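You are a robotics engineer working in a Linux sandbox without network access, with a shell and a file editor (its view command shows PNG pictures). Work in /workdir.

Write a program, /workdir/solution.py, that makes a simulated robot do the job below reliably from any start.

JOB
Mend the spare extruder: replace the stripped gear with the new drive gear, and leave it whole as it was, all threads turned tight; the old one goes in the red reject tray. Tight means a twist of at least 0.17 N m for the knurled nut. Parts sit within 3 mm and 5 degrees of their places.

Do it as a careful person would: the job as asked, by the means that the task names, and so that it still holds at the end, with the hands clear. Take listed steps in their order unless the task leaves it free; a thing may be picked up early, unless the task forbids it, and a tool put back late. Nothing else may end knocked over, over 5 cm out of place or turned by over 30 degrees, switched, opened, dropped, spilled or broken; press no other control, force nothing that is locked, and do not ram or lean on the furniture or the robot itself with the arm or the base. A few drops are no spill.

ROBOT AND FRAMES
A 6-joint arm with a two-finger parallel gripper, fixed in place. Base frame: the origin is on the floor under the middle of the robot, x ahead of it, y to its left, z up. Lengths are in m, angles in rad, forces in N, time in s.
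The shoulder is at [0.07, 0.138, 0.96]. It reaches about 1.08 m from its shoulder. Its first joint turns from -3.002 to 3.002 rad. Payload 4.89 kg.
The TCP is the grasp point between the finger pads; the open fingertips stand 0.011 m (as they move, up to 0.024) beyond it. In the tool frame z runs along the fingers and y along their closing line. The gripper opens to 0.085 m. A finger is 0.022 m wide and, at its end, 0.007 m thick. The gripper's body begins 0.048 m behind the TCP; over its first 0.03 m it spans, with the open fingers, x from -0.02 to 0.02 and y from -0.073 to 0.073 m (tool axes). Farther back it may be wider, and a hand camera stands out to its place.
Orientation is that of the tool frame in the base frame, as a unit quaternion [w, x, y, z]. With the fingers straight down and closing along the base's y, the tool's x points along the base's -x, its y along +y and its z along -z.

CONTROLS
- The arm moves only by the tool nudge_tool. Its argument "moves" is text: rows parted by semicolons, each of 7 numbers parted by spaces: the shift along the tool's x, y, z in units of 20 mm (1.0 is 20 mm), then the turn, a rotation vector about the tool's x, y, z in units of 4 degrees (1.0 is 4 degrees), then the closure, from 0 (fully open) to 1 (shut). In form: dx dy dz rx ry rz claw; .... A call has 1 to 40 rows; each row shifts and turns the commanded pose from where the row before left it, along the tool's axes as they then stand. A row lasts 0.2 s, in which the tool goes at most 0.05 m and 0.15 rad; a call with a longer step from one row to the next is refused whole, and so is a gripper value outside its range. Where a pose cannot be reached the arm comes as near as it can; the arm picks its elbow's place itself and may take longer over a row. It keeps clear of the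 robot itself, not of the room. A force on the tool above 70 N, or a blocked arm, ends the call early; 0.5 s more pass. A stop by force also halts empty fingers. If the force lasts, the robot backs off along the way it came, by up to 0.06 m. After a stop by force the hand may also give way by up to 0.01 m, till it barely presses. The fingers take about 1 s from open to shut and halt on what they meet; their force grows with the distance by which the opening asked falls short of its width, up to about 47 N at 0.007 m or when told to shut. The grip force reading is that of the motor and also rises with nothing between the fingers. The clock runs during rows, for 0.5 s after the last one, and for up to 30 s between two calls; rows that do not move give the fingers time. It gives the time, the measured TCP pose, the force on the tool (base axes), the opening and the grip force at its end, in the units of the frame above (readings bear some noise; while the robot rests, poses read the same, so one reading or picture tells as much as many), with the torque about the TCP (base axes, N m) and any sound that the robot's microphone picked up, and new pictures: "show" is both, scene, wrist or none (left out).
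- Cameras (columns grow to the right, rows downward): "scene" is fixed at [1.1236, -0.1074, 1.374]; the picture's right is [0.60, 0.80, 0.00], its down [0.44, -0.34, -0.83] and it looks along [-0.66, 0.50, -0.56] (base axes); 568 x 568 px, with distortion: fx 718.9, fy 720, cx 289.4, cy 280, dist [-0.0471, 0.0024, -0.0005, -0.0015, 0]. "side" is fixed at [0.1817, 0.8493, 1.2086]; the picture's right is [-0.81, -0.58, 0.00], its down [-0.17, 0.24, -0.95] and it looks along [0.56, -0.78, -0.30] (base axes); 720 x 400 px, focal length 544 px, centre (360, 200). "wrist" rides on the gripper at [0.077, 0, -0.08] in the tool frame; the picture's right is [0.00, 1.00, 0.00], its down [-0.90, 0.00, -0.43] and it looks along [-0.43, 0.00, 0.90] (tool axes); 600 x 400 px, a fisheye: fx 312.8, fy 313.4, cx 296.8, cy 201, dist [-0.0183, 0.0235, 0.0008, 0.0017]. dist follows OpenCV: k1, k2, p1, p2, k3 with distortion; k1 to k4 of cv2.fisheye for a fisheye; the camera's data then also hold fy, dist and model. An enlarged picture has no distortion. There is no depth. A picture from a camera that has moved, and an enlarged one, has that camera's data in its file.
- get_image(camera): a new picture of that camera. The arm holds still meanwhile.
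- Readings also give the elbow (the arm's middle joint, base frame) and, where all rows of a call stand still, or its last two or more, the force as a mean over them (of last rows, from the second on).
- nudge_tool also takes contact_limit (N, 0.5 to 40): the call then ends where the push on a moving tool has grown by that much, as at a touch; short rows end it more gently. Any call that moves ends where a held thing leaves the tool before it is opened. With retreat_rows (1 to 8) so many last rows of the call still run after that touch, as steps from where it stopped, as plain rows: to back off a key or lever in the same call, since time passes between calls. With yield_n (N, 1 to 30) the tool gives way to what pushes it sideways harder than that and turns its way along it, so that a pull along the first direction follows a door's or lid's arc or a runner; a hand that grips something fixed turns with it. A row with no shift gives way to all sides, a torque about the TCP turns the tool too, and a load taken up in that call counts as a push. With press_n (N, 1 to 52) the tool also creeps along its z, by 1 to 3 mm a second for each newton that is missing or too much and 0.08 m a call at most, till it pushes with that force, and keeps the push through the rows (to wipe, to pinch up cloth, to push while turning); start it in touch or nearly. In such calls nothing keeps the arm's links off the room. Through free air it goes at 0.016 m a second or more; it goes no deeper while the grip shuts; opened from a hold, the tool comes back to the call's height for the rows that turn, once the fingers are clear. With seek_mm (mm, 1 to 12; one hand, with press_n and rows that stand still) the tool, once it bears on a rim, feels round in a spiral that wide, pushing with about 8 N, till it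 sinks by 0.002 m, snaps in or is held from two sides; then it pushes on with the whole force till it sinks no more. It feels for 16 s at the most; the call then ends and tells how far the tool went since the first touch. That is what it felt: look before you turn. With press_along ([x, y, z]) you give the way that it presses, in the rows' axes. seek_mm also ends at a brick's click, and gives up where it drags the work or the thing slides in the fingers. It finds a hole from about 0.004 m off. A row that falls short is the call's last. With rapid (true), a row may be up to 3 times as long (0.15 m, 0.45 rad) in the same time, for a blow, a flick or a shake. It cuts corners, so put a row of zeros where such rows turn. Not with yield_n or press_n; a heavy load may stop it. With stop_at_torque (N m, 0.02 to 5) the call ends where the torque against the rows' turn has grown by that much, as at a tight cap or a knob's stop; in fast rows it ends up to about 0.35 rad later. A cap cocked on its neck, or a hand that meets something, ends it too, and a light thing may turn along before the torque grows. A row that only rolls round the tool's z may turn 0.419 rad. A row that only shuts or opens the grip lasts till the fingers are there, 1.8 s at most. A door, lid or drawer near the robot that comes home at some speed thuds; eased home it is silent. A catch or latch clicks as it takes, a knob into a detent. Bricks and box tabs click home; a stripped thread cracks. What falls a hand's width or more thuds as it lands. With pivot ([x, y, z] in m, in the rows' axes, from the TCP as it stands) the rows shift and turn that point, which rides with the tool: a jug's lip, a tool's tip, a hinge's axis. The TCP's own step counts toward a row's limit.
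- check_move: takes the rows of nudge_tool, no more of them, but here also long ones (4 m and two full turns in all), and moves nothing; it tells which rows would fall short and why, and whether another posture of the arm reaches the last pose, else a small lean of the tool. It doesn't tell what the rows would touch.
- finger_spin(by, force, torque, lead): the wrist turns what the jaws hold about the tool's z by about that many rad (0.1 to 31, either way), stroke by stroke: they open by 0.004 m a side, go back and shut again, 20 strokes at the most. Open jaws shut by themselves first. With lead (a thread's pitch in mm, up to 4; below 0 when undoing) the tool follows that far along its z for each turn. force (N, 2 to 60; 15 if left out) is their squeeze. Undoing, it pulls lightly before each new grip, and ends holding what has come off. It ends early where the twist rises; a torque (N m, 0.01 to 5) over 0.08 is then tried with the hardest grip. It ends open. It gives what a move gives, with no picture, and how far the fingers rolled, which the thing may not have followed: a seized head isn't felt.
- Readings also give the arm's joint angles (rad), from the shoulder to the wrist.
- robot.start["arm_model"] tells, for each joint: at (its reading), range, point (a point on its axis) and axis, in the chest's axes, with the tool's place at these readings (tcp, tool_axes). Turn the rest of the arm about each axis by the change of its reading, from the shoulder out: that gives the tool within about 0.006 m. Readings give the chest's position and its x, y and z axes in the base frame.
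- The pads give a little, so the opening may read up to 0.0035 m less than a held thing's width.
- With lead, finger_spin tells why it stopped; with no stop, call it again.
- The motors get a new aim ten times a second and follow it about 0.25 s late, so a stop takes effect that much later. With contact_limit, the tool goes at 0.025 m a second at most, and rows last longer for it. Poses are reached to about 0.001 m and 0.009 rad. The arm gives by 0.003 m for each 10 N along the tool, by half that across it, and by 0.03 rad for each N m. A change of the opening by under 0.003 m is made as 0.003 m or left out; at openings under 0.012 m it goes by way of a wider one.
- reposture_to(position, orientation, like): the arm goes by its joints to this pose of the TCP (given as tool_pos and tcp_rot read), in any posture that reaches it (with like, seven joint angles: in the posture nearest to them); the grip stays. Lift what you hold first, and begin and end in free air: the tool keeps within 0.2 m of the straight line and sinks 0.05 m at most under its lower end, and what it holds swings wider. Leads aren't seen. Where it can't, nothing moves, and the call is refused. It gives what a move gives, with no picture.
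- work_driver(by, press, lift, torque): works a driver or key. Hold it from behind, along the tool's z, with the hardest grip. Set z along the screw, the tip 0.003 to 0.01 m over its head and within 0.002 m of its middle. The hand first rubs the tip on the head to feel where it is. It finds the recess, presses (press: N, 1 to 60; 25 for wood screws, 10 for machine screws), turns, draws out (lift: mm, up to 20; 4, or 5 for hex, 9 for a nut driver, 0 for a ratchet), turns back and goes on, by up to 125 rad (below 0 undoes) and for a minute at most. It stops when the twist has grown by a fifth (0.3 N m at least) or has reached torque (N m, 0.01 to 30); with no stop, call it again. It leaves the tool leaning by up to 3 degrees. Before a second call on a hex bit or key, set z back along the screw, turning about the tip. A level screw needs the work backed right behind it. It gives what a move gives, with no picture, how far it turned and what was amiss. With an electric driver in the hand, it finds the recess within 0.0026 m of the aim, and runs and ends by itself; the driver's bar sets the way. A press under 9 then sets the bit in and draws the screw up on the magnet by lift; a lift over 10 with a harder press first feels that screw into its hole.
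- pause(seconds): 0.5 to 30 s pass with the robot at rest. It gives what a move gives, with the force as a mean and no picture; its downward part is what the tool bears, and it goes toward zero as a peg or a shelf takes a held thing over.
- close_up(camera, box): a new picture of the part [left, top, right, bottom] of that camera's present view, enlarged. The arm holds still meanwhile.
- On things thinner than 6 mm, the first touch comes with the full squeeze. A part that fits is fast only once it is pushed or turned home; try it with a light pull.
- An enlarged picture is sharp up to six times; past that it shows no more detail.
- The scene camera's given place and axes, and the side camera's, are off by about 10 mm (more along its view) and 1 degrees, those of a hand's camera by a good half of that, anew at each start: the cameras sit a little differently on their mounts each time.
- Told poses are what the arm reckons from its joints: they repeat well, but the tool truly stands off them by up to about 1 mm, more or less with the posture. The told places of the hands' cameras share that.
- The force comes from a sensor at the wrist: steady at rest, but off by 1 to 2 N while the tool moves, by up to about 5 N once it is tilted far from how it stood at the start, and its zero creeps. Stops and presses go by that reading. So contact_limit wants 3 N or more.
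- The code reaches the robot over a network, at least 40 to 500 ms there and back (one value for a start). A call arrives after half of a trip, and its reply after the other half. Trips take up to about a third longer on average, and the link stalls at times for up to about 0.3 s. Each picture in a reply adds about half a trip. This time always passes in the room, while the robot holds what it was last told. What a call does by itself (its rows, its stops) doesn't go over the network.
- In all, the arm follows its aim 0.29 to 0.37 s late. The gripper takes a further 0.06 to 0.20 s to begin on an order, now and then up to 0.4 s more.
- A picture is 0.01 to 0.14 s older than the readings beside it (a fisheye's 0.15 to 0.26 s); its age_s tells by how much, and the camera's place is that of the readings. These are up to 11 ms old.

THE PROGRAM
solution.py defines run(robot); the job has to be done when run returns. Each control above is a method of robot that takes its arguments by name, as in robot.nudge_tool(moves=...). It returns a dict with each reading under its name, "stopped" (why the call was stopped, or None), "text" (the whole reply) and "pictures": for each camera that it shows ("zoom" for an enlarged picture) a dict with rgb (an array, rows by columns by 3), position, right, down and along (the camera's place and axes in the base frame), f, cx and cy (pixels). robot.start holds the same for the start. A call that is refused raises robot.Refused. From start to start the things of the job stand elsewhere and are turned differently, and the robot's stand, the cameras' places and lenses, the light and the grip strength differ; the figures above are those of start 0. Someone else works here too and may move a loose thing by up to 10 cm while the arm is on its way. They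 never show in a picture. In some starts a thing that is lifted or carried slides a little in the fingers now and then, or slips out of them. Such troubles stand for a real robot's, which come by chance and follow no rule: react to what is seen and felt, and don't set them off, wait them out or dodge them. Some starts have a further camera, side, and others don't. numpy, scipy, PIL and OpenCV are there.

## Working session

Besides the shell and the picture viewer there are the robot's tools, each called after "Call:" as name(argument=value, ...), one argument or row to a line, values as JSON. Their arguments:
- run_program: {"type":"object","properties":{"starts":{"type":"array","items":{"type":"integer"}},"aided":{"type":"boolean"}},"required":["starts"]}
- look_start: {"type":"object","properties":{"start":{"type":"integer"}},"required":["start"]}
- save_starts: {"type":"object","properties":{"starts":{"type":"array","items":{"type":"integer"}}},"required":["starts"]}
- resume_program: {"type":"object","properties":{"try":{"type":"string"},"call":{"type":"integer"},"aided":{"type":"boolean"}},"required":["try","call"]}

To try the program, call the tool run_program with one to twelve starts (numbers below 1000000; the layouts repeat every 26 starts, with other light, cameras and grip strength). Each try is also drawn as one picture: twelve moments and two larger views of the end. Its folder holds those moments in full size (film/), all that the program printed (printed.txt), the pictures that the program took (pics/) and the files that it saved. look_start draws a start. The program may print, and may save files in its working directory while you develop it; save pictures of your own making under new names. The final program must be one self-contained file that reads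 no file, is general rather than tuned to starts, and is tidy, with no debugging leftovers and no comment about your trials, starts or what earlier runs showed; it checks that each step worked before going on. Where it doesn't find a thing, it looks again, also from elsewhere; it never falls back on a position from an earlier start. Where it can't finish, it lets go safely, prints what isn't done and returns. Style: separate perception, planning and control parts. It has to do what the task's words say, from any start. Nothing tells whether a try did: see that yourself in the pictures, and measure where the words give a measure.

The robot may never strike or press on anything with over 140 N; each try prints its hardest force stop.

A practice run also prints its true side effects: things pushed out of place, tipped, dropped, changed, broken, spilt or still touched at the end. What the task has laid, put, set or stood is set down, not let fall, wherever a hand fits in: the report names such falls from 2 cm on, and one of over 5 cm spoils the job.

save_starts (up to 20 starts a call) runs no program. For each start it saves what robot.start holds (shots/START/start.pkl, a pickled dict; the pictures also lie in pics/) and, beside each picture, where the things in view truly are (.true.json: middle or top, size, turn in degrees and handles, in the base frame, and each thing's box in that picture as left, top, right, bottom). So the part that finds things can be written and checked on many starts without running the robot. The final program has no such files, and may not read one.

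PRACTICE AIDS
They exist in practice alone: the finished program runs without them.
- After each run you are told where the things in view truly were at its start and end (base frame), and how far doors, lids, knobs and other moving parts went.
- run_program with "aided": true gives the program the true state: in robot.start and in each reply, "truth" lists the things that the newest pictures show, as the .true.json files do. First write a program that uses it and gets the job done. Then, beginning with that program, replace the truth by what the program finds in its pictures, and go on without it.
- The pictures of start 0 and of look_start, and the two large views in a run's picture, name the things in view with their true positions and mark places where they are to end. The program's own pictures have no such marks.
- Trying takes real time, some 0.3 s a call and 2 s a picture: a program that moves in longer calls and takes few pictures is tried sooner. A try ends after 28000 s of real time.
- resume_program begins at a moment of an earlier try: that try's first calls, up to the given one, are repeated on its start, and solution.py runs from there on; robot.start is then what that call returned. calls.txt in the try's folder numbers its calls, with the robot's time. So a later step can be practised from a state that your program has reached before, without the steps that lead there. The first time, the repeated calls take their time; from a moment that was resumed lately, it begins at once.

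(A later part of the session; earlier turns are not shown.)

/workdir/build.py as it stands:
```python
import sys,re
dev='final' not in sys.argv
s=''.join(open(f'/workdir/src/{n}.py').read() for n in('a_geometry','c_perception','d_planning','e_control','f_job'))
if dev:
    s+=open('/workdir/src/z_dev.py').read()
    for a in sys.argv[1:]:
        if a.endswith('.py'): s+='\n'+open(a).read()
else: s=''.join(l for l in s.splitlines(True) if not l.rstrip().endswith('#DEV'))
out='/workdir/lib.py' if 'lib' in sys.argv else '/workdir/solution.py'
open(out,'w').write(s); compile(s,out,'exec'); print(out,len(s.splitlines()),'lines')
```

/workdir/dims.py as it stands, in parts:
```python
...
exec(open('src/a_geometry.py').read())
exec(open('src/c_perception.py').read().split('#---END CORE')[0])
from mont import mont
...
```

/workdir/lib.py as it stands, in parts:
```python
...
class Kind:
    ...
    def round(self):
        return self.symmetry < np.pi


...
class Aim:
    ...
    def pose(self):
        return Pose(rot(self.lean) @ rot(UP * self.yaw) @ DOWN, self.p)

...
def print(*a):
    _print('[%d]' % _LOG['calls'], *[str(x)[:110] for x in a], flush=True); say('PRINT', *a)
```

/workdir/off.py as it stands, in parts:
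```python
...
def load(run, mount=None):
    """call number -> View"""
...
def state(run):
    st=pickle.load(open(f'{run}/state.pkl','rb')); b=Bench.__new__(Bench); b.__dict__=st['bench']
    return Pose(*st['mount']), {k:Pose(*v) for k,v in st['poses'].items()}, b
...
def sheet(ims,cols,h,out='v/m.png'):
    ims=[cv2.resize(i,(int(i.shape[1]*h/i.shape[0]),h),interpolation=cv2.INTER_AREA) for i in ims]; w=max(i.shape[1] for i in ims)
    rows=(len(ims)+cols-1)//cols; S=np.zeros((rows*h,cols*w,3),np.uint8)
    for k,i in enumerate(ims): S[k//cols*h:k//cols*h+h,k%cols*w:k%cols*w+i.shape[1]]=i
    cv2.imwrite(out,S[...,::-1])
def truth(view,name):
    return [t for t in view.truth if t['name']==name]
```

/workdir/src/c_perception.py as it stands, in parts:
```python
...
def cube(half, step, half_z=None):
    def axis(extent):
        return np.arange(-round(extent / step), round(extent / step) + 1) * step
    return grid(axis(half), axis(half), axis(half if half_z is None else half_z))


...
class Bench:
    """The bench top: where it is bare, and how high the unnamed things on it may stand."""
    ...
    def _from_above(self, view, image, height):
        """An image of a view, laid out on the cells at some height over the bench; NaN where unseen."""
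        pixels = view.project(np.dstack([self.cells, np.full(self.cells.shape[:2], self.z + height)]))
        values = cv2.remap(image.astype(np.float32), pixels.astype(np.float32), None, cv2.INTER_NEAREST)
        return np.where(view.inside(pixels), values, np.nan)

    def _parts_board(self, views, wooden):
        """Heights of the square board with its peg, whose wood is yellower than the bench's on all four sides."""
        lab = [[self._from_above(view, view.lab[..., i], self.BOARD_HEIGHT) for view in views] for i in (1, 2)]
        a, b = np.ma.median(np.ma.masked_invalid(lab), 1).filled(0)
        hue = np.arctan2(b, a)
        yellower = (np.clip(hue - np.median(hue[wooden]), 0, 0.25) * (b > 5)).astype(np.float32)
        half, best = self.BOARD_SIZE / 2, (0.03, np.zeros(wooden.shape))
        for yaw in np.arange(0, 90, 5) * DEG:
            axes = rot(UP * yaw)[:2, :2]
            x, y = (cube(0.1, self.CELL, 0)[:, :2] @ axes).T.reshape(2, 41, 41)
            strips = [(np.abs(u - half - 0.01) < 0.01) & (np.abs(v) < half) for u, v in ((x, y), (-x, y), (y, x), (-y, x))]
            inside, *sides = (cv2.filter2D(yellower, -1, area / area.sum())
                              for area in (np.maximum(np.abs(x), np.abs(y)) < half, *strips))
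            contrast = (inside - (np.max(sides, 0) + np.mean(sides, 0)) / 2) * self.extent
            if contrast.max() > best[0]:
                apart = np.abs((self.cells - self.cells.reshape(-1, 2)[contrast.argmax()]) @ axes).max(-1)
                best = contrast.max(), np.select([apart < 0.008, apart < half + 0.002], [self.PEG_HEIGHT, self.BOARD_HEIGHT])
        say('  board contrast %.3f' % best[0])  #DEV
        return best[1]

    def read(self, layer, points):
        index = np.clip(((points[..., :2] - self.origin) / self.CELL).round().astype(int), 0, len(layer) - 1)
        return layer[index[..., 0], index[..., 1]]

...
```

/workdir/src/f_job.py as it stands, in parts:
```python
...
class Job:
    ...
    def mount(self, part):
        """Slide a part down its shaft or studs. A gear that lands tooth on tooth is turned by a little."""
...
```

View /workdir/v/m2.png

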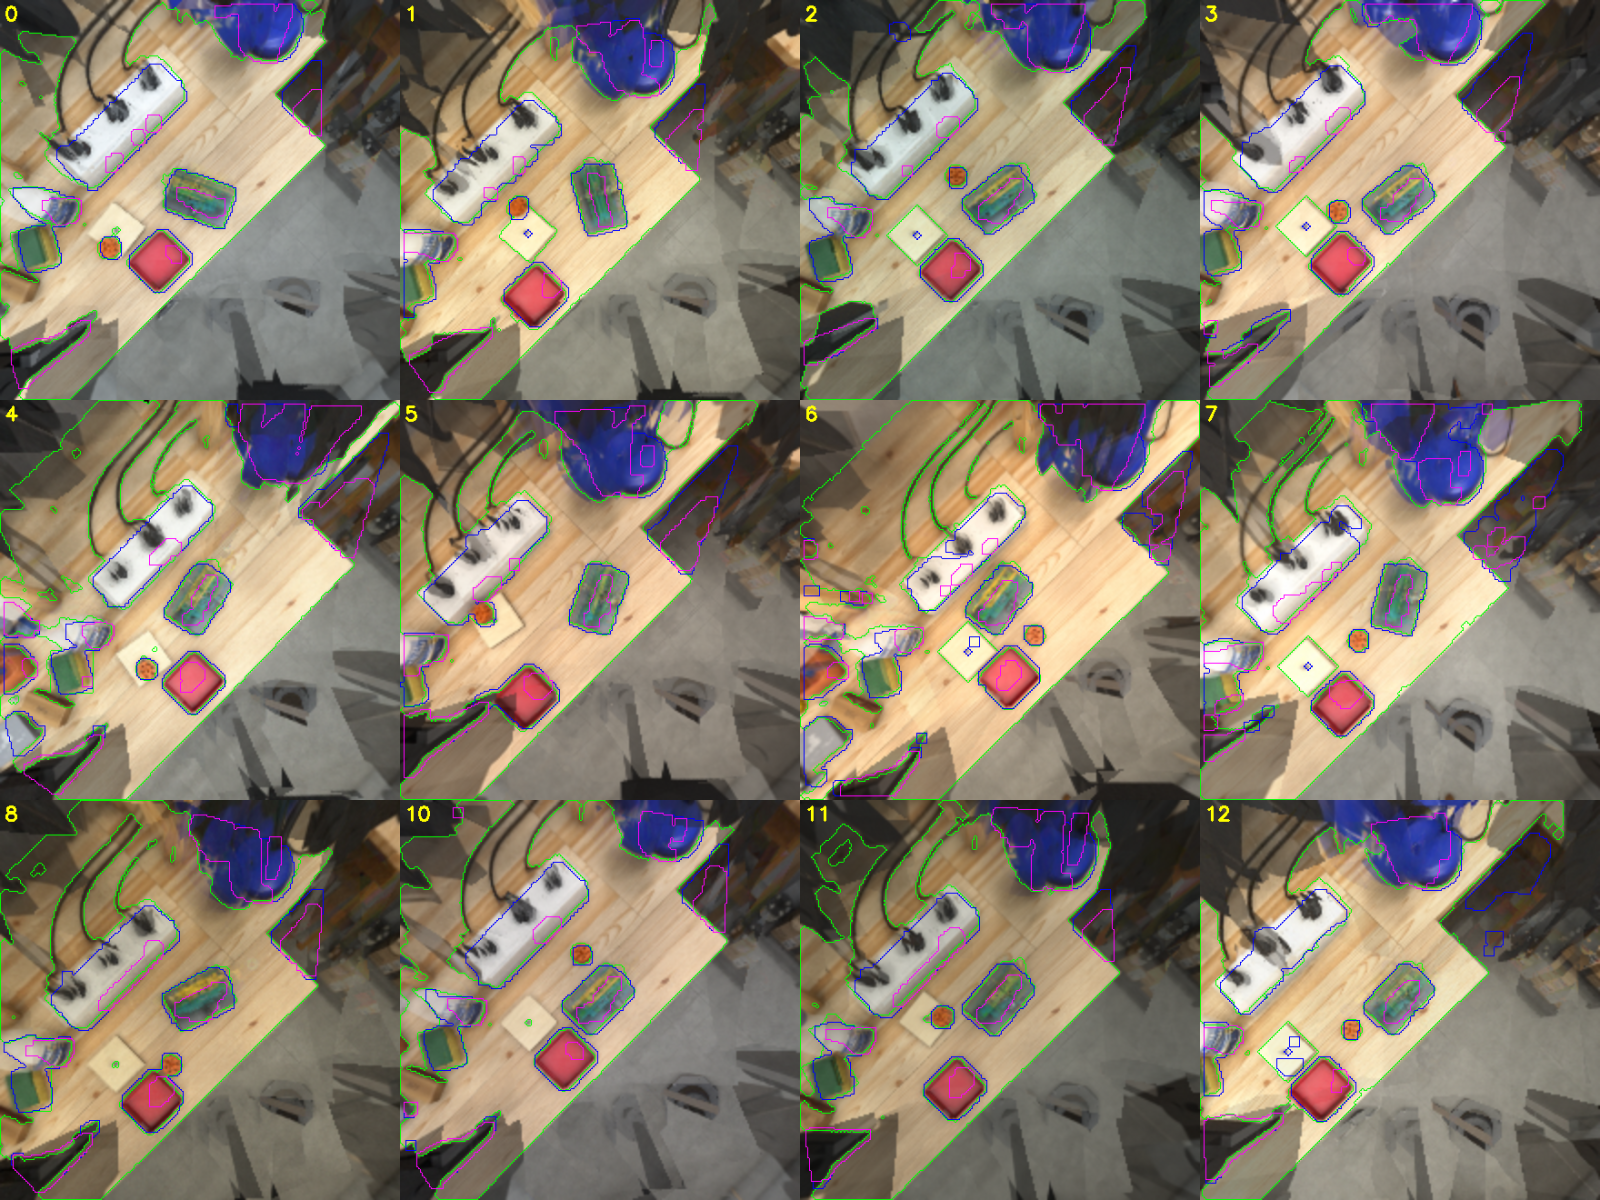

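```bash
cd /workdir && cat > t3.py <<'EOF'
from off import *
ims=[]
for s in (0,1,2,3,4,5,6,7,8,10,11,12):
    run=f'runs/023_start{s}'; mount,poses,b0=state(run); V=load(run,mount)
    w=[V[c] for c,k in zip(V.calls,V.cams) if k=='wrist'][:6]
    b=Bench(w,np.r_[poses['extruder'].p[:2],0.82])
    lab = [[b._from_above(view, view.lab[..., i], 0.009) for view in w] for i in (0,1, 2)]
    L,A,B = np.ma.median(np.ma.masked_invalid(lab), 1).filled(0)
    hue=np.arctan2(B,A); y=np.clip(hue-np.median(hue[b.bare]),0,0.25)*(B>5)
    im=np.dstack([y*1000,y*1000,y*1000]).astype(np.uint8); im[b.ground>0,0]=255; im[b.ground>0,2]=0
    im=np.ascontiguousarray(im[::-1,::-1]); ims.append(im)
    T=truth(w[0],'parts board')+truth(w[1],'parts board')+truth(w[2],'parts board')
    if T:
        P=np.array(T[0]['centre'])+cube(0.03,0.01,0); print(s,'board',[round(float(np.median(b.read(x,P))),1) for x in(L,A,B)],'bench',[round(float(np.median(x[b.bare])),1) for x in (L,A,B)],end=' ')
    print('found',[round(float(np.median(x[b.ground>0])),1) for x in (L,A,B)])
sheet(ims,6,260,'v/m2.png')
EOF
python3 t3.py
```

```text
0 board [91.9, -1.2, 16.6] bench [74.9, 2.2, 17.6] found [46.1, -13.6, 12.4]
1 board [94.4, -1.9, 23.8] bench [75.5, 3.4, 25.9] found [94.2, -2.0, 23.8]
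2 board [88.6, -5.3, 18.1] bench [65.7, -0.6, 18.6] found [88.2, -5.2, 18.2]
3 board [94.9, -1.1, 19.0] bench [74.6, 4.8, 21.2] found [94.5, -0.6, 19.3]
4 board [93.0, -1.7, 18.2] bench [69.6, 2.6, 20.0] found [50.3, -8.7, 17.8]
5 board [86.5, 3.2, 24.5] bench [69.8, 6.7, 23.8] found [48.9, -6.3, 16.7]
6 board [95.9, -3.6, 22.8] bench [71.4, 6.6, 26.9] found [95.6, -3.1, 23.4]
7 board [98.8, -4.2, 15.5] bench [69.8, 4.0, 22.0] found [98.7, -3.6, 16.3]
8 board [83.0, 0.5, 26.2] bench [58.4, 4.4, 24.8] found [42.3, -9.0, 17.4]
10 board [85.0, 1.8, 18.8] bench [65.8, 5.0, 18.1] found [39.1, -7.5, 13.0]
11 board [76.5, 0.7, 21.9] bench [58.3, 3.2, 20.3] found [36.2, -7.1, 12.5]
12 board [94.8, -3.8, 14.8] bench [76.5, 2.6, 23.0] found [94.7, -3.7, 15.6]
```

View /workdir/v/m2.png

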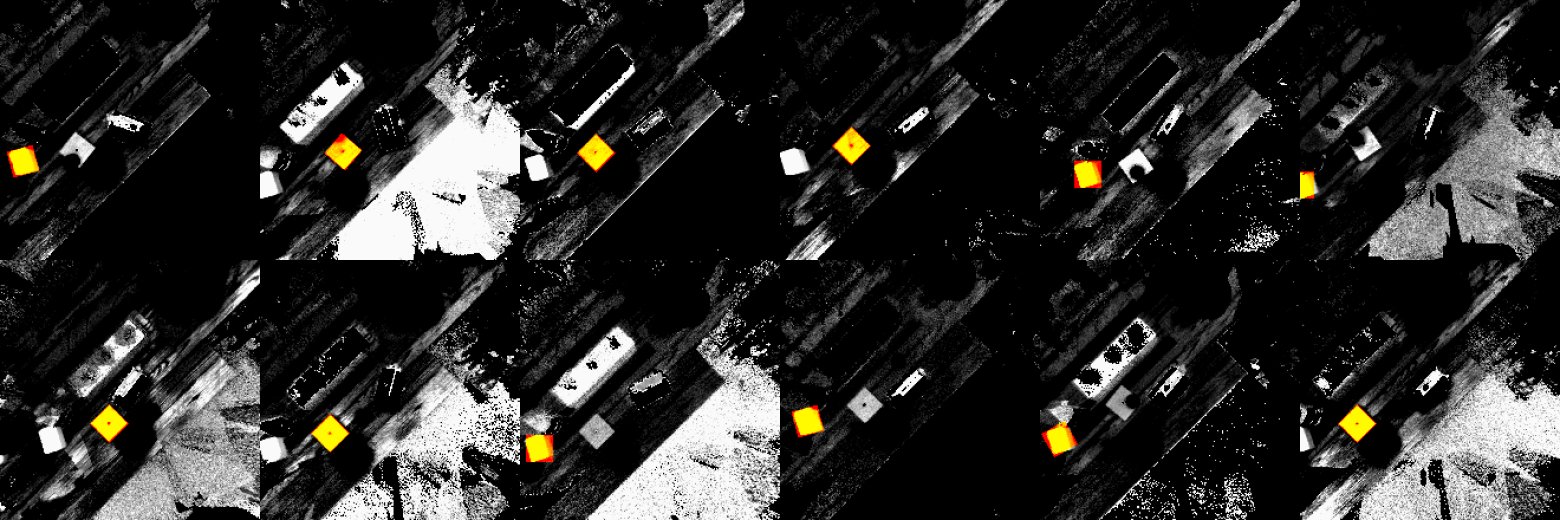

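```bash
cd /workdir && python3 - <<'EOF'
s=open('src/c_perception.py').read()
def rep(a,b,n=1):
    global s
    assert s.count(a)>=1,a
    s=s.replace(a,b)
rep('''for view in views] for i in (1, 2)]
        a, b = np.ma.median''','''for view in views] for i in range(3)]
        light, a, b = np.ma.median''')
rep('''        yellower = (np.clip(hue - np.median(hue[wooden]), 0, 0.25) * (b > 5)).astype(np.float32)
''','''        pale_wood = (light > np.median(light[wooden])) & (b > 0.5 * np.median(b[wooden]))
        yellower = (np.clip(hue - np.median(hue[wooden]), 0, 0.25) * pale_wood).astype(np.float32)
''')
rep("whose wood is yellower than","whose wood is paler and yellower than")
open('src/c_perception.py','w').write(s)
EOF
python3 build.py lib; python3 t3.py; python3 - <<'EOF'
s=open('/workdir/src/z_dev.py').read()
s+='''
_run = Job.run
def _run_and_dump(self):
    try: _run(self)
    finally:
        if self.room: _pickle.dump(dict(mount=(self.camera.mount.R, self.camera.mount.p), poses={p.name: (p.pose.R, p.pose.p) for p in self.parts if p.pose}, bench=self.room.bench.__dict__), open('state.pkl', 'wb'))
Job.run = _run_and_dump
'''
open('/workdir/src/z_dev.py','w').write(s)
EOF
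cd /workdir; echo "TRIES = 3" > few.py; python3 build.py few.py
```

```text
/workdir/lib.py 1929 lines
0 board [91.9, -1.2, 16.6] bench [74.4, 2.2, 17.7] found [92.0, -1.1, 16.9]
1 board [94.4, -1.9, 23.8] bench [75.5, 3.4, 25.9] found [94.2, -2.0, 23.8]
2 board [88.6, -5.3, 18.1] bench [65.7, -0.6, 18.6] found [88.2, -5.2, 18.2]
3 board [94.9, -1.1, 19.0] bench [74.6, 4.8, 21.2] found [94.5, -0.6, 19.3]
4 board [93.0, -1.7, 18.2] bench [69.1, 2.7, 20.1] found [93.6, -1.5, 17.9]
5 board [86.5, 3.2, 24.5] bench [69.2, 6.7, 23.7] found [88.4, 3.2, 24.4]
6 board [95.9, -3.6, 22.8] bench [71.4, 6.6, 26.9] found [95.6, -3.1, 23.4]
7 board [98.8, -4.2, 15.5] bench [69.8, 4.0, 22.0] found [98.7, -3.6, 16.3]
8 board [83.0, 0.5, 26.2] bench [57.7, 4.4, 24.7] found [82.6, 0.6, 26.0]
10 board [85.0, 1.8, 18.8] bench [65.1, 5.1, 18.1] found [84.6, 1.9, 18.7]
11 board [76.5, 0.7, 21.9] bench [57.9, 3.2, 20.2] found [77.2, 0.6, 21.9]
12 board [94.8, -3.8, 14.8] bench [76.5, 2.6, 23.0] found [94.7, -3.7, 15.6]
/workdir/solution.py 1938 lines
```

Call:
run_program(
  starts=[13,14,15,16,17,18,19,20,21,22,23,24],
  aided=true,
)

```text
start 13: the program ran to its end; ended at 193 s after 91 calls; force stops 0; side effects: none; picture: runs/024_start13/film.png
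truly, at the start (base frame, m): spare extruder middle [0.796, 0.16, 0.868], turned -48.0 degrees; motor pinion middle [0.774, 0.189, 0.889], turned -30.0 degrees; new drive gear middle [0.592, 0.306, 0.837], turned 77.0 degrees; gear cover middle [0.798, 0.162, 0.91], turned -48.0 degrees; knurled nut middle [0.758, 0.207, 0.916], turned -48.0 degrees; knurled nut middle [0.839, 0.118, 0.916], turned -48.0 degrees; stripped gear middle [0.799, 0.162, 0.89], turned -48.0 degrees; red reject tray top [0.851, 0.325, 0.824], turned 112.0 degrees; parts board middle [0.597, 0.396, 0.829], turned -48.0 degrees; spray bottle trigger middle [0.702, 0.631, 1.0], turned to -0.0 degrees (shut 0.0, open 20.0)
truly, at the end (base frame, m): spare extruder middle [0.796, 0.16, 0.868], turned -48.0 degrees; motor pinion middle [0.774, 0.189, 0.889], turned -30.0 degrees; new drive gear middle [0.592, 0.306, 0.837], turned 77.0 degrees; gear cover middle [0.798, 0.162, 0.91], turned -48.0 degrees; knurled nut middle [0.758, 0.207, 0.916], turned -48.0 degrees; knurled nut middle [0.839, 0.118, 0.916], turned -48.0 degrees; stripped gear middle [0.799, 0.162, 0.89], turned -48.0 degrees; red reject tray top [0.851, 0.325, 0.824], turned 112.0 degrees
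truly, parts that move: spray bottle trigger turns from 0 (shut) to 20 (open) degrees: -0 at the start, -0 to -0 on the way, -0 at the end; lamp head turns from 0 (shut) to 60 (open) degrees: -0 at the start, -0 to -0 on the way, -0 at the end
[29] While trying to find the extruder: the pictures of the extruder do not agree
[59] While trying to find the extruder: the pictures of the extruder do not agree
[89] While trying to find the extruder: the pictures of the extruder do not agree
[91] Not done: find the extruder; find the reject tray; find the new drive gear; bring the extruder within reach; t

start 14: the program ran to its end; ended at 149 s after 80 calls; force stops 0; side effects: none; picture: runs/024_start14/film.png
truly, at the start (base frame, m): spare extruder middle [0.869, 0.146, 0.868], turned -22.0 degrees; motor pinion middle [0.837, 0.163, 0.889], turned -4.0 degrees; new drive gear middle [0.926, 0.303, 0.83], turned 155.0 degrees; gear cover middle [0.87, 0.15, 0.91], turned -22.0 degrees; knurled nut middle [0.814, 0.172, 0.916], turned -22.0 degrees; knurled nut middle [0.926, 0.128, 0.916], turned -22.0 degrees; stripped gear middle [0.87, 0.15, 0.89], turned -22.0 degrees; red reject tray top [0.689, 0.254, 0.824], turned -47.0 degrees; red reject tray middle [0.689, 0.254, 0.832], turned -47.0 degrees; parts board middle [0.739, 0.421, 0.829], turned -45.0 degrees; spray bottle trigger middle [0.737, 0.596, 1.0], turned to -0.0 degrees (shut 0.0, open 20.0); alcohol spray bottle middle [0.764, 0.58, 0.932], turned -31.0 degrees
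truly, at the end (base frame, m): spare extruder middle [0.869, 0.146, 0.868], turned -22.0 degrees; motor pinion middle [0.837, 0.163, 0.889], turned -4.0 degrees; new drive gear middle [0.926, 0.303, 0.83], turned 155.0 degrees; gear cover middle [0.87, 0.15, 0.91], turned -22.0 degrees; knurled nut middle [0.814, 0.172, 0.916], turned -22.0 degrees; knurled nut middle [0.926, 0.128, 0.916], turned -22.0 degrees; stripped gear middle [0.87, 0.15, 0.89], turned -22.0 degrees; red reject tray top [0.689, 0.254, 0.824], turned -47.0 degrees
truly, parts that move: spray bottle trigger turns from 0 (shut) to 20 (open) degrees: -0 at the start, -0 to -0 on the way, -0 at the end; lamp head turns from 0 (shut) to 60 (open) degrees: -0 at the start, -0 to -0 on the way, -0 at the end; lamp neck turns from 0 (shut) to 50 (open) degrees: -0.1 at the start, -0.1 to -0.1 on the way, -0.1 at the end
[27] While trying to find the extruder: the pictures of the extruder do not agree
[52] While trying to find the extruder: the pictures of the extruder do not agree
[78] While trying to find the extruder: the pictures of the extruder do not agree
[80] Not done: find the extruder; find the reject tray; find the new drive gear; bring the extruder within reach; t

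start 15: the program ran to its end; ended at 729 s after 288 calls; force stops 0; side effects: none; picture: runs/024_start15/film.png
truly, at the start (base frame, m): spare extruder middle [0.855, 0.199, 0.868], turned -31.0 degrees; motor pinion middle [0.826, 0.22, 0.889], turned -13.0 degrees; new drive gear middle [0.821, 0.476, 0.835], turned -162.0 degrees; gear cover middle [0.857, 0.202, 0.91], turned -31.0 degrees; knurled nut middle [0.805, 0.232, 0.916], turned -31.0 degrees; knurled nut middle [0.909, 0.171, 0.916], turned -31.0 degrees; stripped gear middle [0.857, 0.202, 0.89], turned -31.0 degrees; red reject tray top [0.64, 0.322, 0.824], turned -45.0 degrees; red reject tray middle [0.64, 0.322, 0.832], turned -45.0 degrees
truly, at the end (base frame, m): spare extruder middle [0.855, 0.198, 0.868], turned -30.0 degrees; motor pinion middle [0.826, 0.219, 0.889], turned -12.0 degrees; new drive gear middle [0.857, 0.201, 0.89], turned -155.0 degrees; gear cover middle [0.857, 0.201, 0.91], turned -31.0 degrees; knurled nut middle [0.805, 0.231, 0.916], turned -3.0 degrees; knurled nut middle [0.908, 0.17, 0.916], turned -153.0 degrees; stripped gear middle [0.64, 0.319, 0.834], turned -30.0 degrees; red reject tray top [0.64, 0.322, 0.824], turned -45.0 degrees; lamp head middle [1.169, 0.095, 0.977], turned to -0.0 degrees (shut 0.0, open 60.0); lamp plug middle [1.084, 0.342, 0.867], turned -45.0 degrees; printer plug middle [1.003, 0.423, 0.867], turned -45.0 degrees; red reject tray middle [0.64, 0.322, 0.832], turned -45.0 degrees; parts board middle [0.735, 0.432, 0.829], turned -28.0 degrees; dryer plug middle [0.921, 0.504, 0.867], turned -45.0 degrees; lamp neck middle [1.258, 0.013, 0.986], turned to -0.1 degrees (shut 0.0, open 50.0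)
truly, parts that move: lamp head turns from 0 (shut) to 60 (open) degrees: -0 at the start, -0 to -0 on the way, -0 at the end; spray bottle trigger turns from 0 (shut) to 20 (open) degrees: -0 at the start, -0 to -0 on the way, -0 at the end; lamp neck turns from 0 (shut) to 50 (open) degrees: -0.1 at the start, -0.1 to -0.1 on the way, -0.1 at the end
[288] The extruder is mended.

start 16: the program ran to its end; ended at 829 s after 288 calls; force stops 0; side effects: none; picture: runs/024_start16/film.png
truly, at the start (base frame, m): spare extruder middle [0.836, 0.284, 0.868], turned -41.0 degrees; motor pinion middle [0.811, 0.31, 0.889], turned -23.0 degrees; new drive gear middle [0.735, 0.454, 0.83], turned -53.0 degrees; gear cover middle [0.839, 0.287, 0.91], turned -41.0 degrees; knurled nut middle [0.793, 0.326, 0.916], turned -41.0 degrees; knurled nut middle [0.884, 0.247, 0.916], turned -41.0 degrees; stripped gear middle [0.839, 0.287, 0.89], turned -41.0 degrees; red reject tray top [0.569, 0.463, 0.824], turned -45.0 degrees; red reject tray middle [0.569, 0.463, 0.832], turned -45.0 degrees
truly, at the end (base frame, m): spare extruder middle [0.836, 0.283, 0.868], turned -41.0 degrees; motor pinion middle [0.811, 0.309, 0.889], turned -26.0 degrees; new drive gear middle [0.838, 0.286, 0.89], turned -53.0 degrees; gear cover middle [0.838, 0.285, 0.91], turned -41.0 degrees; knurled nut middle [0.793, 0.325, 0.916], turned -13.0 degrees; knurled nut middle [0.884, 0.247, 0.916], turned -117.0 degrees; stripped gear middle [0.57, 0.463, 0.834], turned -41.0 degrees; red reject tray top [0.569, 0.463, 0.824], turned -45.0 degrees; lamp head middle [1.099, 0.236, 0.977], turned to -0.0 degrees (shut 0.0, open 60.0); lamp neck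 middle [1.187, 0.155, 0.986], turned to -0.1 degrees (shut 0.0, open 50.0); lamp plug middle [1.013, 0.483, 0.867], turned -45.0 degrees; printer plug middle [0.932, 0.564, 0.867], turned -45.0 degrees; desk lamp middle [1.196, 0.169, 0.882], turned -45.0 degrees
truly, parts that move: lamp head turns from 0 (shut) to 60 (open) degrees: -0 at the start, -0 to -0 on the way, -0 at the end; lamp neck turns from 0 (shut) to 50 (open) degrees: -0.1 at the start, -0.1 to -0.1 on the way, -0.1 at the end; lamp switch turns from -12 (shut) to 12 (open) degrees: -12 at the start, -12 to -12 on the way, -12 at the end; spray bottle trigger turns from 0 (shut) to 20 (open) degrees: -0 at the start, -0 to -0 on the way, -0 at the end
[288] The extruder is mended.

start 17: the program ran to its end; ended at 975 s after 402 calls; force stops 0; side effects: none; picture: runs/024_start17/film.png
truly, at the start (base frame, m): spare extruder middle [0.835, 0.132, 0.868], turned -38.0 degrees; motor pinion middle [0.809, 0.157, 0.889], turned -20.0 degrees; new drive gear middle [0.884, 0.256, 0.83], turned 149.0 degrees; gear cover middle [0.837, 0.134, 0.91], turned -38.0 degrees; knurled nut middle [0.79, 0.171, 0.916], turned -38.0 degrees; knurled nut middle [0.885, 0.098, 0.916], turned -38.0 degrees; stripped gear middle [0.837, 0.134, 0.89], turned -38.0 degrees; red reject tray top [0.675, 0.286, 0.824], turned -45.0 degrees
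truly, at the end (base frame, m): spare extruder middle [0.836, 0.131, 0.868], turned -38.0 degrees; motor pinion middle [0.81, 0.156, 0.889], turned -19.0 degrees; new drive gear middle [0.838, 0.134, 0.89], turned 154.0 degrees; gear cover middle [0.839, 0.134, 0.91], turned 142.0 degrees; knurled nut middle [0.791, 0.171, 0.916], turned -162.0 degrees; knurled nut middle [0.885, 0.097, 0.916], turned 148.0 degrees; stripped gear middle [0.676, 0.286, 0.834], turned -37.0 degrees; red reject tray top [0.675, 0.286, 0.824], turned -45.0 degrees; lamp head middle [1.205, 0.06, 0.977], turned to -0.0 degrees (shut 0.0, open 60.0); red reject tray middle [0.675, 0.286, 0.832], turned -45.0 degrees; printer plug middle [1.038, 0.387, 0.867], turned -45.0 degrees; parts board middle [0.774, 0.385, 0.829], turned -45.0 degrees; dryer plug middle [0.957, 0.469, 0.867], turned -45.0 degrees
truly, parts that move: spray bottle trigger turns from 0 (shut) to 20 (open) degrees: -0 at the start, -0 to -0 on the way, -0 at the end; lamp head turns from 0 (shut) to 60 (open) degrees: -0 at the start, -0 to -0 on the way, -0 at the end
[182] While trying to fit the gear cover: stopped in row 7: the held thing left the tool; the commanded pose is now 
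[345] While trying to fit and tighten the second knurled nut: the second knurled nut did not come down on the cover
[402] The extruder is mended.

start 18: the program ran to its end; ended at 736 s after 289 calls; force stops 0; side effects: none; picture: runs/024_start18/film.png
truly, at the start (base frame, m): spare extruder middle [0.751, 0.24, 0.868], turned -15.0 degrees; motor pinion middle [0.717, 0.253, 0.889], turned 3.0 degrees; new drive gear middle [0.881, 0.331, 0.83], turned -103.0 degrees; gear cover middle [0.752, 0.244, 0.91], turned -15.0 degrees; knurled nut middle [0.694, 0.259, 0.916], turned -15.0 degrees; knurled nut middle [0.809, 0.228, 0.916], turned -15.0 degrees; stripped gear middle [0.752, 0.244, 0.89], turned -15.0 degrees; red reject tray top [0.605, 0.357, 0.824], turned -45.0 degrees; red reject tray middle [0.605, 0.357, 0.832], turned -45.0 degrees; sanding block middle [0.541, 0.746, 0.835], turned 67.0 degrees; spray bottle trigger middle [0.702, 0.631, 1.0], turned to -0.0 degrees (shut 0.0, open 20.0)
truly, at the end (base frame, m): spare extruder middle [0.751, 0.24, 0.868], turned -16.0 degrees; motor pinion middle [0.717, 0.253, 0.889], turned 10.0 degrees; new drive gear middle [0.752, 0.244, 0.89], turned -102.0 degrees; gear cover middle [0.752, 0.243, 0.91], turned -15.0 degrees; knurled nut middle [0.694, 0.26, 0.916], turned 24.0 degrees; knurled nut middle [0.81, 0.228, 0.916], turned -141.0 degrees; stripped gear middle [0.604, 0.357, 0.834], turned -15.0 degrees; red reject tray top [0.605, 0.357, 0.824], turned -45.0 degrees; printer plug middle [0.967, 0.458, 0.867], turned -45.0 degrees; lamp plug middle [1.049, 0.377, 0.867], turned -45.0 degrees; lamp head middle [1.134, 0.13, 0.977], turned to -0.0 degrees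 (shut 0.0, open 60.0); red reject tray middle [0.605, 0.357, 0.832], turned -45.0 degrees; parts board middle [0.704, 0.456, 0.829], turned -45.0 degrees; dryer plug middle [0.886, 0.54, 0.867], turned -45.0 degrees; spray bottle trigger middle [0.702, 0.631, 1.0], turned to -0.0 degrees (shut 0.0, open 20.0); alcohol spray bottle middle [0.728, 0.615, 0.932], turned -31.0 degrees
truly, parts that move: spray bottle trigger turns from 0 (shut) to 20 (open) degrees: -0 at the start, -0 to -0 on the way, -0 at the end; lamp head turns from 0 (shut) to 60 (open) degrees: -0 at the start, -0 to -0 on the way, -0 at the end; lamp neck turns from 0 (shut) to 50 (open) degrees: -0.1 at the start, -0.1 to -0.1 on the way, -0.1 at the end
[289] The extruder is mended.

start 19: the program ran to its end; ended at 923 s after 331 calls; force stops 0; side effects: none; picture: runs/024_start19/film.png
truly, at the start (base frame, m): spare extruder middle [0.925, 0.164, 0.868], turned -62.0 degrees; motor pinion middle [0.911, 0.198, 0.889], turned -44.0 degrees; new drive gear middle [0.703, 0.49, 0.835], turned 35.0 degrees; gear cover middle [0.928, 0.166, 0.91], turned -62.0 degrees; knurled nut middle [0.899, 0.219, 0.916], turned -62.0 degrees; knurled nut middle [0.956, 0.113, 0.916], turned -62.0 degrees; stripped gear middle [0.928, 0.166, 0.89], turned -62.0 degrees; red reject tray top [0.727, 0.309, 0.824], turned -37.0 degrees
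truly, at the end (base frame, m): spare extruder middle [0.894, 0.16, 0.868], turned -63.0 degrees; motor pinion middle [0.881, 0.193, 0.889], turned -45.0 degrees; new drive gear middle [0.897, 0.161, 0.89], turned 34.0 degrees; gear cover middle [0.897, 0.161, 0.91], turned -63.0 degrees; knurled nut middle [0.87, 0.215, 0.916], turned 164.0 degrees; knurled nut middle [0.925, 0.108, 0.916], turned 96.0 degrees; stripped gear middle [0.728, 0.309, 0.834], turned -60.0 degrees; red reject tray top [0.728, 0.309, 0.824], turned -37.0 degrees; lamp head middle [1.205, 0.131, 0.977], turned to -0.0 degrees (shut 0.0, open 60.0); red reject tray middle [0.728, 0.309, 0.832], turned -37.0 degrees; lamp plug middle [1.119, 0.377, 0.867], turned -45.0 degrees; lamp neck middle [1.293, 0.049, 0.986], turned to -0.1 degrees (shut 0.0, open 50.0); printer plug middle [1.038, 0.459, 0.867], turned -45.0 degrees
truly, parts that move: lamp head turns from 0 (shut) to 60 (open) degrees: -0 at the start, -0 to -0 on the way, -0 at the end; lamp neck turns from 0 (shut) to 50 (open) degrees: -0.1 at the start, -0.1 to -0.1 on the way, -0.1 at the end; spray bottle trigger turns from 0 (shut) to 20 (open) degrees: -0 at the start, -0 to -0 on the way, -0 at the end
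[258] While trying to fit and tighten the second knurled nut: the fingers met something at the second knurled nut
[319] While trying to fit and tighten the second knurled nut: the second knurled nut did not come down on the cover
[329] While trying to fit and tighten the second knurled nut: the second knurled nut is stuck
[331] Not done: fit and tighten the second knurled nut; slide the extruder back to its place

start 20: the program ran to its end; ended at 751 s after 303 calls; force stops 0; side effects: none; picture: runs/024_start20/film.png
truly, at the start (base frame, m): spare extruder middle [0.783, 0.22, 0.868], turned -31.0 degrees; motor pinion middle [0.753, 0.242, 0.889], turned -13.0 degrees; new drive gear middle [0.82, 0.391, 0.835], turned 117.0 degrees; gear cover middle [0.784, 0.223, 0.91], turned -31.0 degrees; knurled nut middle [0.733, 0.254, 0.916], turned -31.0 degrees; knurled nut middle [0.836, 0.193, 0.916], turned -31.0 degrees; stripped gear middle [0.784, 0.223, 0.89], turned -31.0 degrees; red reject tray top [0.604, 0.357, 0.824], turned -45.0 degrees; red reject tray middle [0.604, 0.357, 0.832], turned -45.0 degrees
truly, at the end (base frame, m): spare extruder middle [0.782, 0.219, 0.868], turned -32.0 degrees; motor pinion middle [0.754, 0.241, 0.889], turned -8.0 degrees; new drive gear middle [0.784, 0.222, 0.89], turned 118.0 degrees; gear cover middle [0.784, 0.223, 0.91], turned -32.0 degrees; knurled nut middle [0.733, 0.254, 0.916], turned 6.0 degrees; knurled nut middle [0.835, 0.191, 0.916], turned -169.0 degrees; stripped gear middle [0.606, 0.357, 0.834], turned -31.0 degrees; red reject tray top [0.604, 0.357, 0.824], turned -45.0 degrees; lamp head middle [1.134, 0.131, 0.977], turned to -0.0 degrees (shut 0.0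, open 60.0); lamp plug middle [1.048, 0.377, 0.867], turned -45.0 degrees; printer plug middle [0.967, 0.459, 0.867], turned -45.0 degrees; parts board middle [0.741, 0.431, 0.829], turned -48.0 degrees; red reject tray middle [0.604, 0.357, 0.832], turned -45.0 degrees; dryer plug middle [0.886, 0.54, 0.867], turned -45.0 degrees; lamp neck middle [1.223, 0.049, 0.986], turned to -0.1 degrees (shut 0.0, open 50.0)
truly, parts that move: lamp head turns from 0 (shut) to 60 (open) degrees: -0 at the start, -0 to -0 on the way, -0 at the end; spray bottle trigger turns from 0 (shut) to 20 (open) degrees: -0 at the start, -0 to -0 on the way, -0 at the end; lamp neck turns from 0 (shut) to 50 (open) degrees: -0.1 at the start, -0.1 to -0.1 on the way, -0.1 at the end
[303] The extruder is mended.

start 21: the program ran to its end; ended at 1251 s after 547 calls; force stops 0; side effects: none; picture: runs/024_start21/film.png
truly, at the start (base frame, m): spare extruder middle [0.735, 0.275, 0.868], turned -51.0 degrees; motor pinion middle [0.715, 0.305, 0.889], turned -33.0 degrees; new drive gear middle [0.721, 0.536, 0.839], turned -144.0 degrees; gear cover middle [0.737, 0.277, 0.91], turned -51.0 degrees; knurled nut middle [0.7, 0.324, 0.916], turned -51.0 degrees; knurled nut middle [0.775, 0.23, 0.916], turned -51.0 degrees; stripped gear middle [0.737, 0.277, 0.89], turned -51.0 degrees; red reject tray top [0.569, 0.392, 0.824], turned -45.0 degrees; red reject tray middle [0.569, 0.392, 0.832], turned -45.0 degrees
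truly, at the end (base frame, m): spare extruder middle [0.734, 0.273, 0.868], turned -51.0 degrees; motor pinion middle [0.715, 0.303, 0.889], turned -41.0 degrees; new drive gear middle [0.737, 0.275, 0.89], turned -144.0 degrees; gear cover middle [0.738, 0.276, 0.91], turned -51.0 degrees; knurled nut middle [0.7, 0.323, 0.916], turned 114.0 degrees; knurled nut middle [0.774, 0.229, 0.92], turned 91.0 degrees; stripped gear middle [0.57, 0.392, 0.834], turned -49.0 degrees; red reject tray top [0.569, 0.392, 0.824], turned -45.0 degrees; spray bottle trigger middle [0.667, 0.666, 1.0], turned to -0.0 degrees (shut 0.0, open 20.0); sanding block middle [0.489, 0.806, 0.835], turned 57.0 degrees; sponge middle [0.601, 0.721, 0.836]; printed panel middle [0.416, 0.889, 0.83], turned -51.0 degrees; filament curl middle [0.527, 0.88, 0.827], turned -45.0 degrees; alcohol spray bottle middle [0.693, 0.651, 0.932], turned -31.0 degrees; scrap tub middle [0.608, 0.884, 0.845], turned -50.0 degrees; caliper slider middle [0.324, 0.934, 0.83], slid to -0.0 (shut 0.0, open 0.13)
truly, parts that move: lamp head turns from 0 (shut) to 60 (open) degrees: -0 at the start, -0 to -0 on the way, -0 at the end; spray bottle trigger turns from 0 (shut) to 20 (open) degrees: -0 at the start, -0 to -0 on the way, -0 at the end; lamp neck turns from 0 (shut) to 50 (open) degrees: -0.1 at the start, -0.1 to -0.1 on the way, -0.1 at the end; caliper slider slides from 0 (shut) to 130 (open) mm: -0 at the start, -0 to -0 on the way, -0 at the end
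[271] While trying to fit and tighten the first knurled nut: the first knurled nut did not come down on the cover
[429] While trying to fit and tighten the second knurled nut: the second knurled nut did not come down on the cover
[500] While trying to fit and tighten the second knurled nut: the second knurled nut does not get tight
[545] While trying to fit and tighten the second knurled nut: the second knurled nut was not found
[547] Not done: fit and tighten the second knurled nut; slide the extruder back to its place

start 22: the program ran to its end; ended at 910 s after 322 calls; force stops 0; side effects: none; picture: runs/024_start22/film.png
truly, at the start (base frame, m): spare extruder middle [0.733, 0.336, 0.868], turned -45.0 degrees; motor pinion middle [0.71, 0.364, 0.889], turned -27.0 degrees; new drive gear middle [0.712, 0.548, 0.839], turned 135.0 degrees; gear cover middle [0.735, 0.338, 0.91], turned -45.0 degrees; knurled nut middle [0.693, 0.381, 0.916], turned -45.0 degrees; knurled nut middle [0.778, 0.296, 0.916], turned -45.0 degrees; stripped gear middle [0.735, 0.338, 0.89], turned -45.0 degrees; red reject tray top [0.569, 0.463, 0.824], turned -45.0 degrees
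truly, at the end (base frame, m): spare extruder middle [0.734, 0.336, 0.868], turned -44.0 degrees; motor pinion middle [0.71, 0.364, 0.889], turned -25.0 degrees; new drive gear middle [0.736, 0.339, 0.89], turned 136.0 degrees; gear cover middle [0.736, 0.338, 0.91], turned -44.0 degrees; knurled nut middle [0.693, 0.38, 0.916], turned 176.0 degrees; knurled nut middle [0.779, 0.297, 0.916], turned 177.0 degrees; stripped gear middle [0.569, 0.463, 0.834], turned -44.0 degrees; red reject tray top [0.569, 0.463, 0.824], turned -45.0 degrees; lamp head middle [1.099, 0.236, 0.977], turned to -0.0 degrees (shut 0.0, open 60.0); lamp plug middle [1.013, 0.483, 0.867], turned -45.0 degrees; printer plug middle [0.932, 0.564, 0.867], turned -45.0 degrees; red reject tray middle [0.569, 0.463, 0.832], turned -45.0 degrees; parts board middle [0.656, 0.557, 0.829], turned -43.0 degrees; dryer plug middle [0.851, 0.646, 0.867], turned -45.0 degrees; lamp neck middle [1.187, 0.155, 0.986], turned to -0.1 degrees (shut 0.0, open 50.0)
truly, parts that move: lamp head turns from 0 (shut) to 60 (open) degrees: -0 at the start, -0 to -0 on the way, -0 at the end; spray bottle trigger turns from 0 (shut) to 20 (open) degrees: -0 at the start, -0 to -0 on the way, -0 at the end; lamp neck turns from 0 (shut) to 50 (open) degrees: -0.1 at the start, -0.1 to -0.1 on the way, -0.1 at the end
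[322] The extruder is mended.

start 23: the program ran to its end; ended at 843 s after 330 calls; force stops 0; side effects: none; picture: runs/024_start23/film.png
truly, at the start (base frame, m): spare extruder middle [0.792, 0.323, 0.868], turned -5.0 degrees; motor pinion middle [0.757, 0.33, 0.889], turned 13.0 degrees; new drive gear middle [0.804, 0.544, 0.839], turned 11.0 degrees; gear cover middle [0.793, 0.326, 0.91], turned -5.0 degrees; knurled nut middle [0.733, 0.332, 0.916], turned -5.0 degrees; knurled nut middle [0.853, 0.321, 0.916], turned -5.0 degrees; stripped gear middle [0.793, 0.326, 0.89], turned -5.0 degrees; red reject tray top [0.605, 0.428, 0.824], turned -45.0 degrees; red reject tray middle [0.605, 0.428, 0.832], turned -45.0 degrees
truly, at the end (base frame, m): spare extruder middle [0.793, 0.323, 0.868], turned -5.0 degrees; motor pinion middle [0.757, 0.33, 0.889], turned 11.0 degrees; new drive gear middle [0.793, 0.327, 0.89], turned 12.0 degrees; gear cover middle [0.793, 0.326, 0.91], turned 174.0 degrees; knurled nut middle [0.733, 0.332, 0.916], turned -177.0 degrees; knurled nut middle [0.853, 0.321, 0.916], turned -138.0 degrees; stripped gear middle [0.606, 0.43, 0.834], turned 10.0 degrees; red reject tray top [0.605, 0.428, 0.824], turned -45.0 degrees; printer plug middle [0.967, 0.529, 0.867], turned -45.0 degrees; lamp plug middle [1.049, 0.448, 0.867], turned -45.0 degrees; lamp head middle [1.134, 0.201, 0.977], turned to -0.0 degrees (shut 0.0, open 60.0); parts board middle [0.753, 0.531, 0.829], turned -47.0 degrees; red reject tray middle [0.605, 0.428, 0.832], turned -45.0 degrees; dryer plug middle [0.886, 0.61, 0.867], turned -45.0 degrees; spray bottle trigger middle [0.702, 0.702, 1.0], turned to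 -0.0 degrees (shut 0.0, open 20.0); alcohol spray bottle middle [0.728, 0.686, 0.932], turned -31.0 degrees
truly, parts that move: lamp head turns from 0 (shut) to 60 (open) degrees: -0 at the start, -0 to -0 on the way, -0 at the end; spray bottle trigger turns from 0 (shut) to 20 (open) degrees: -0 at the start, -0 to -0 on the way, -0 at the end
[181] While trying to fit the gear cover: stopped in row 8: the held thing left the tool; the commanded pose is now 
[330] The extruder is mended.

start 24: the program ran to its end; ended at 406 s after 191 calls; force stops 0; side effects: none; picture: runs/024_start24/film.png
truly, at the start (base frame, m): spare extruder middle [0.914, 0.204, 0.868], turned -11.0 degrees; motor pinion middle [0.879, 0.214, 0.889], turned 7.0 degrees; new drive gear middle [0.869, 0.41, 0.83], turned -107.0 degrees; gear cover middle [0.914, 0.208, 0.91], turned -11.0 degrees; knurled nut middle [0.855, 0.219, 0.916], turned -11.0 degrees; knurled nut middle [0.973, 0.197, 0.916], turned -11.0 degrees; stripped gear middle [0.914, 0.208, 0.89], turned -11.0 degrees; red reject tray top [0.675, 0.287, 0.824], turned -45.0 degrees
truly, at the end (base frame, m): spare extruder middle [0.914, 0.204, 0.868], turned -11.0 degrees; motor pinion middle [0.879, 0.214, 0.889], turned 7.0 degrees; new drive gear middle [0.869, 0.41, 0.83], turned -107.0 degrees; gear cover middle [0.914, 0.208, 0.91], turned -11.0 degrees; knurled nut middle [0.855, 0.219, 0.916], turned -11.0 degrees; knurled nut middle [0.973, 0.197, 0.916], turned -11.0 degrees; stripped gear middle [0.914, 0.208, 0.89], turned -11.0 degrees; red reject tray top [0.675, 0.287, 0.824], turned -45.0 degrees; spray bottle trigger middle [0.773, 0.561, 1.0], turned to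 -0.0 degrees (shut 0.0, open 20.0); alcohol spray bottle middle [0.799, 0.545, 0.932], turned -31.0 degrees; parts board middle [0.785, 0.369, 0.829], turned -43.0 degrees; dryer plug middle [0.957, 0.469, 0.867], turned -45.0 degrees; red reject tray middle [0.675, 0.287, 0.832], turned -45.0 degrees; printer plug middle [1.038, 0.388, 0.867], turned -45.0 degrees; failed print middle [0.976, 0.651, 1.11], turned 111.0 degrees; sponge middle [0.707, 0.615, 0.836]
truly, parts that move: lamp head turns from 0 (shut) to 60 (open) degrees: -0 at the start, -0 to -0 on the way, -0 at the end; lamp neck turns from 0 (shut) to 50 (open) degrees: -0.1 at the start, -0.1 to -0.1 on the way, -0.1 at the end; spray bottle trigger turns from 0 (shut) to 20 (open) degrees: -0 at the start, -0 to -0 on the way, -0 at the end
[81] While trying to find the new drive gear: the new drive gear was not found
[139] While trying to find the new drive gear: the new drive gear was not found
[189] While trying to find the new drive gear: the new drive gear was not found
[191] Not done: find the new drive gear; bring the extruder within reach; take off the first knurled nut; take off t
```

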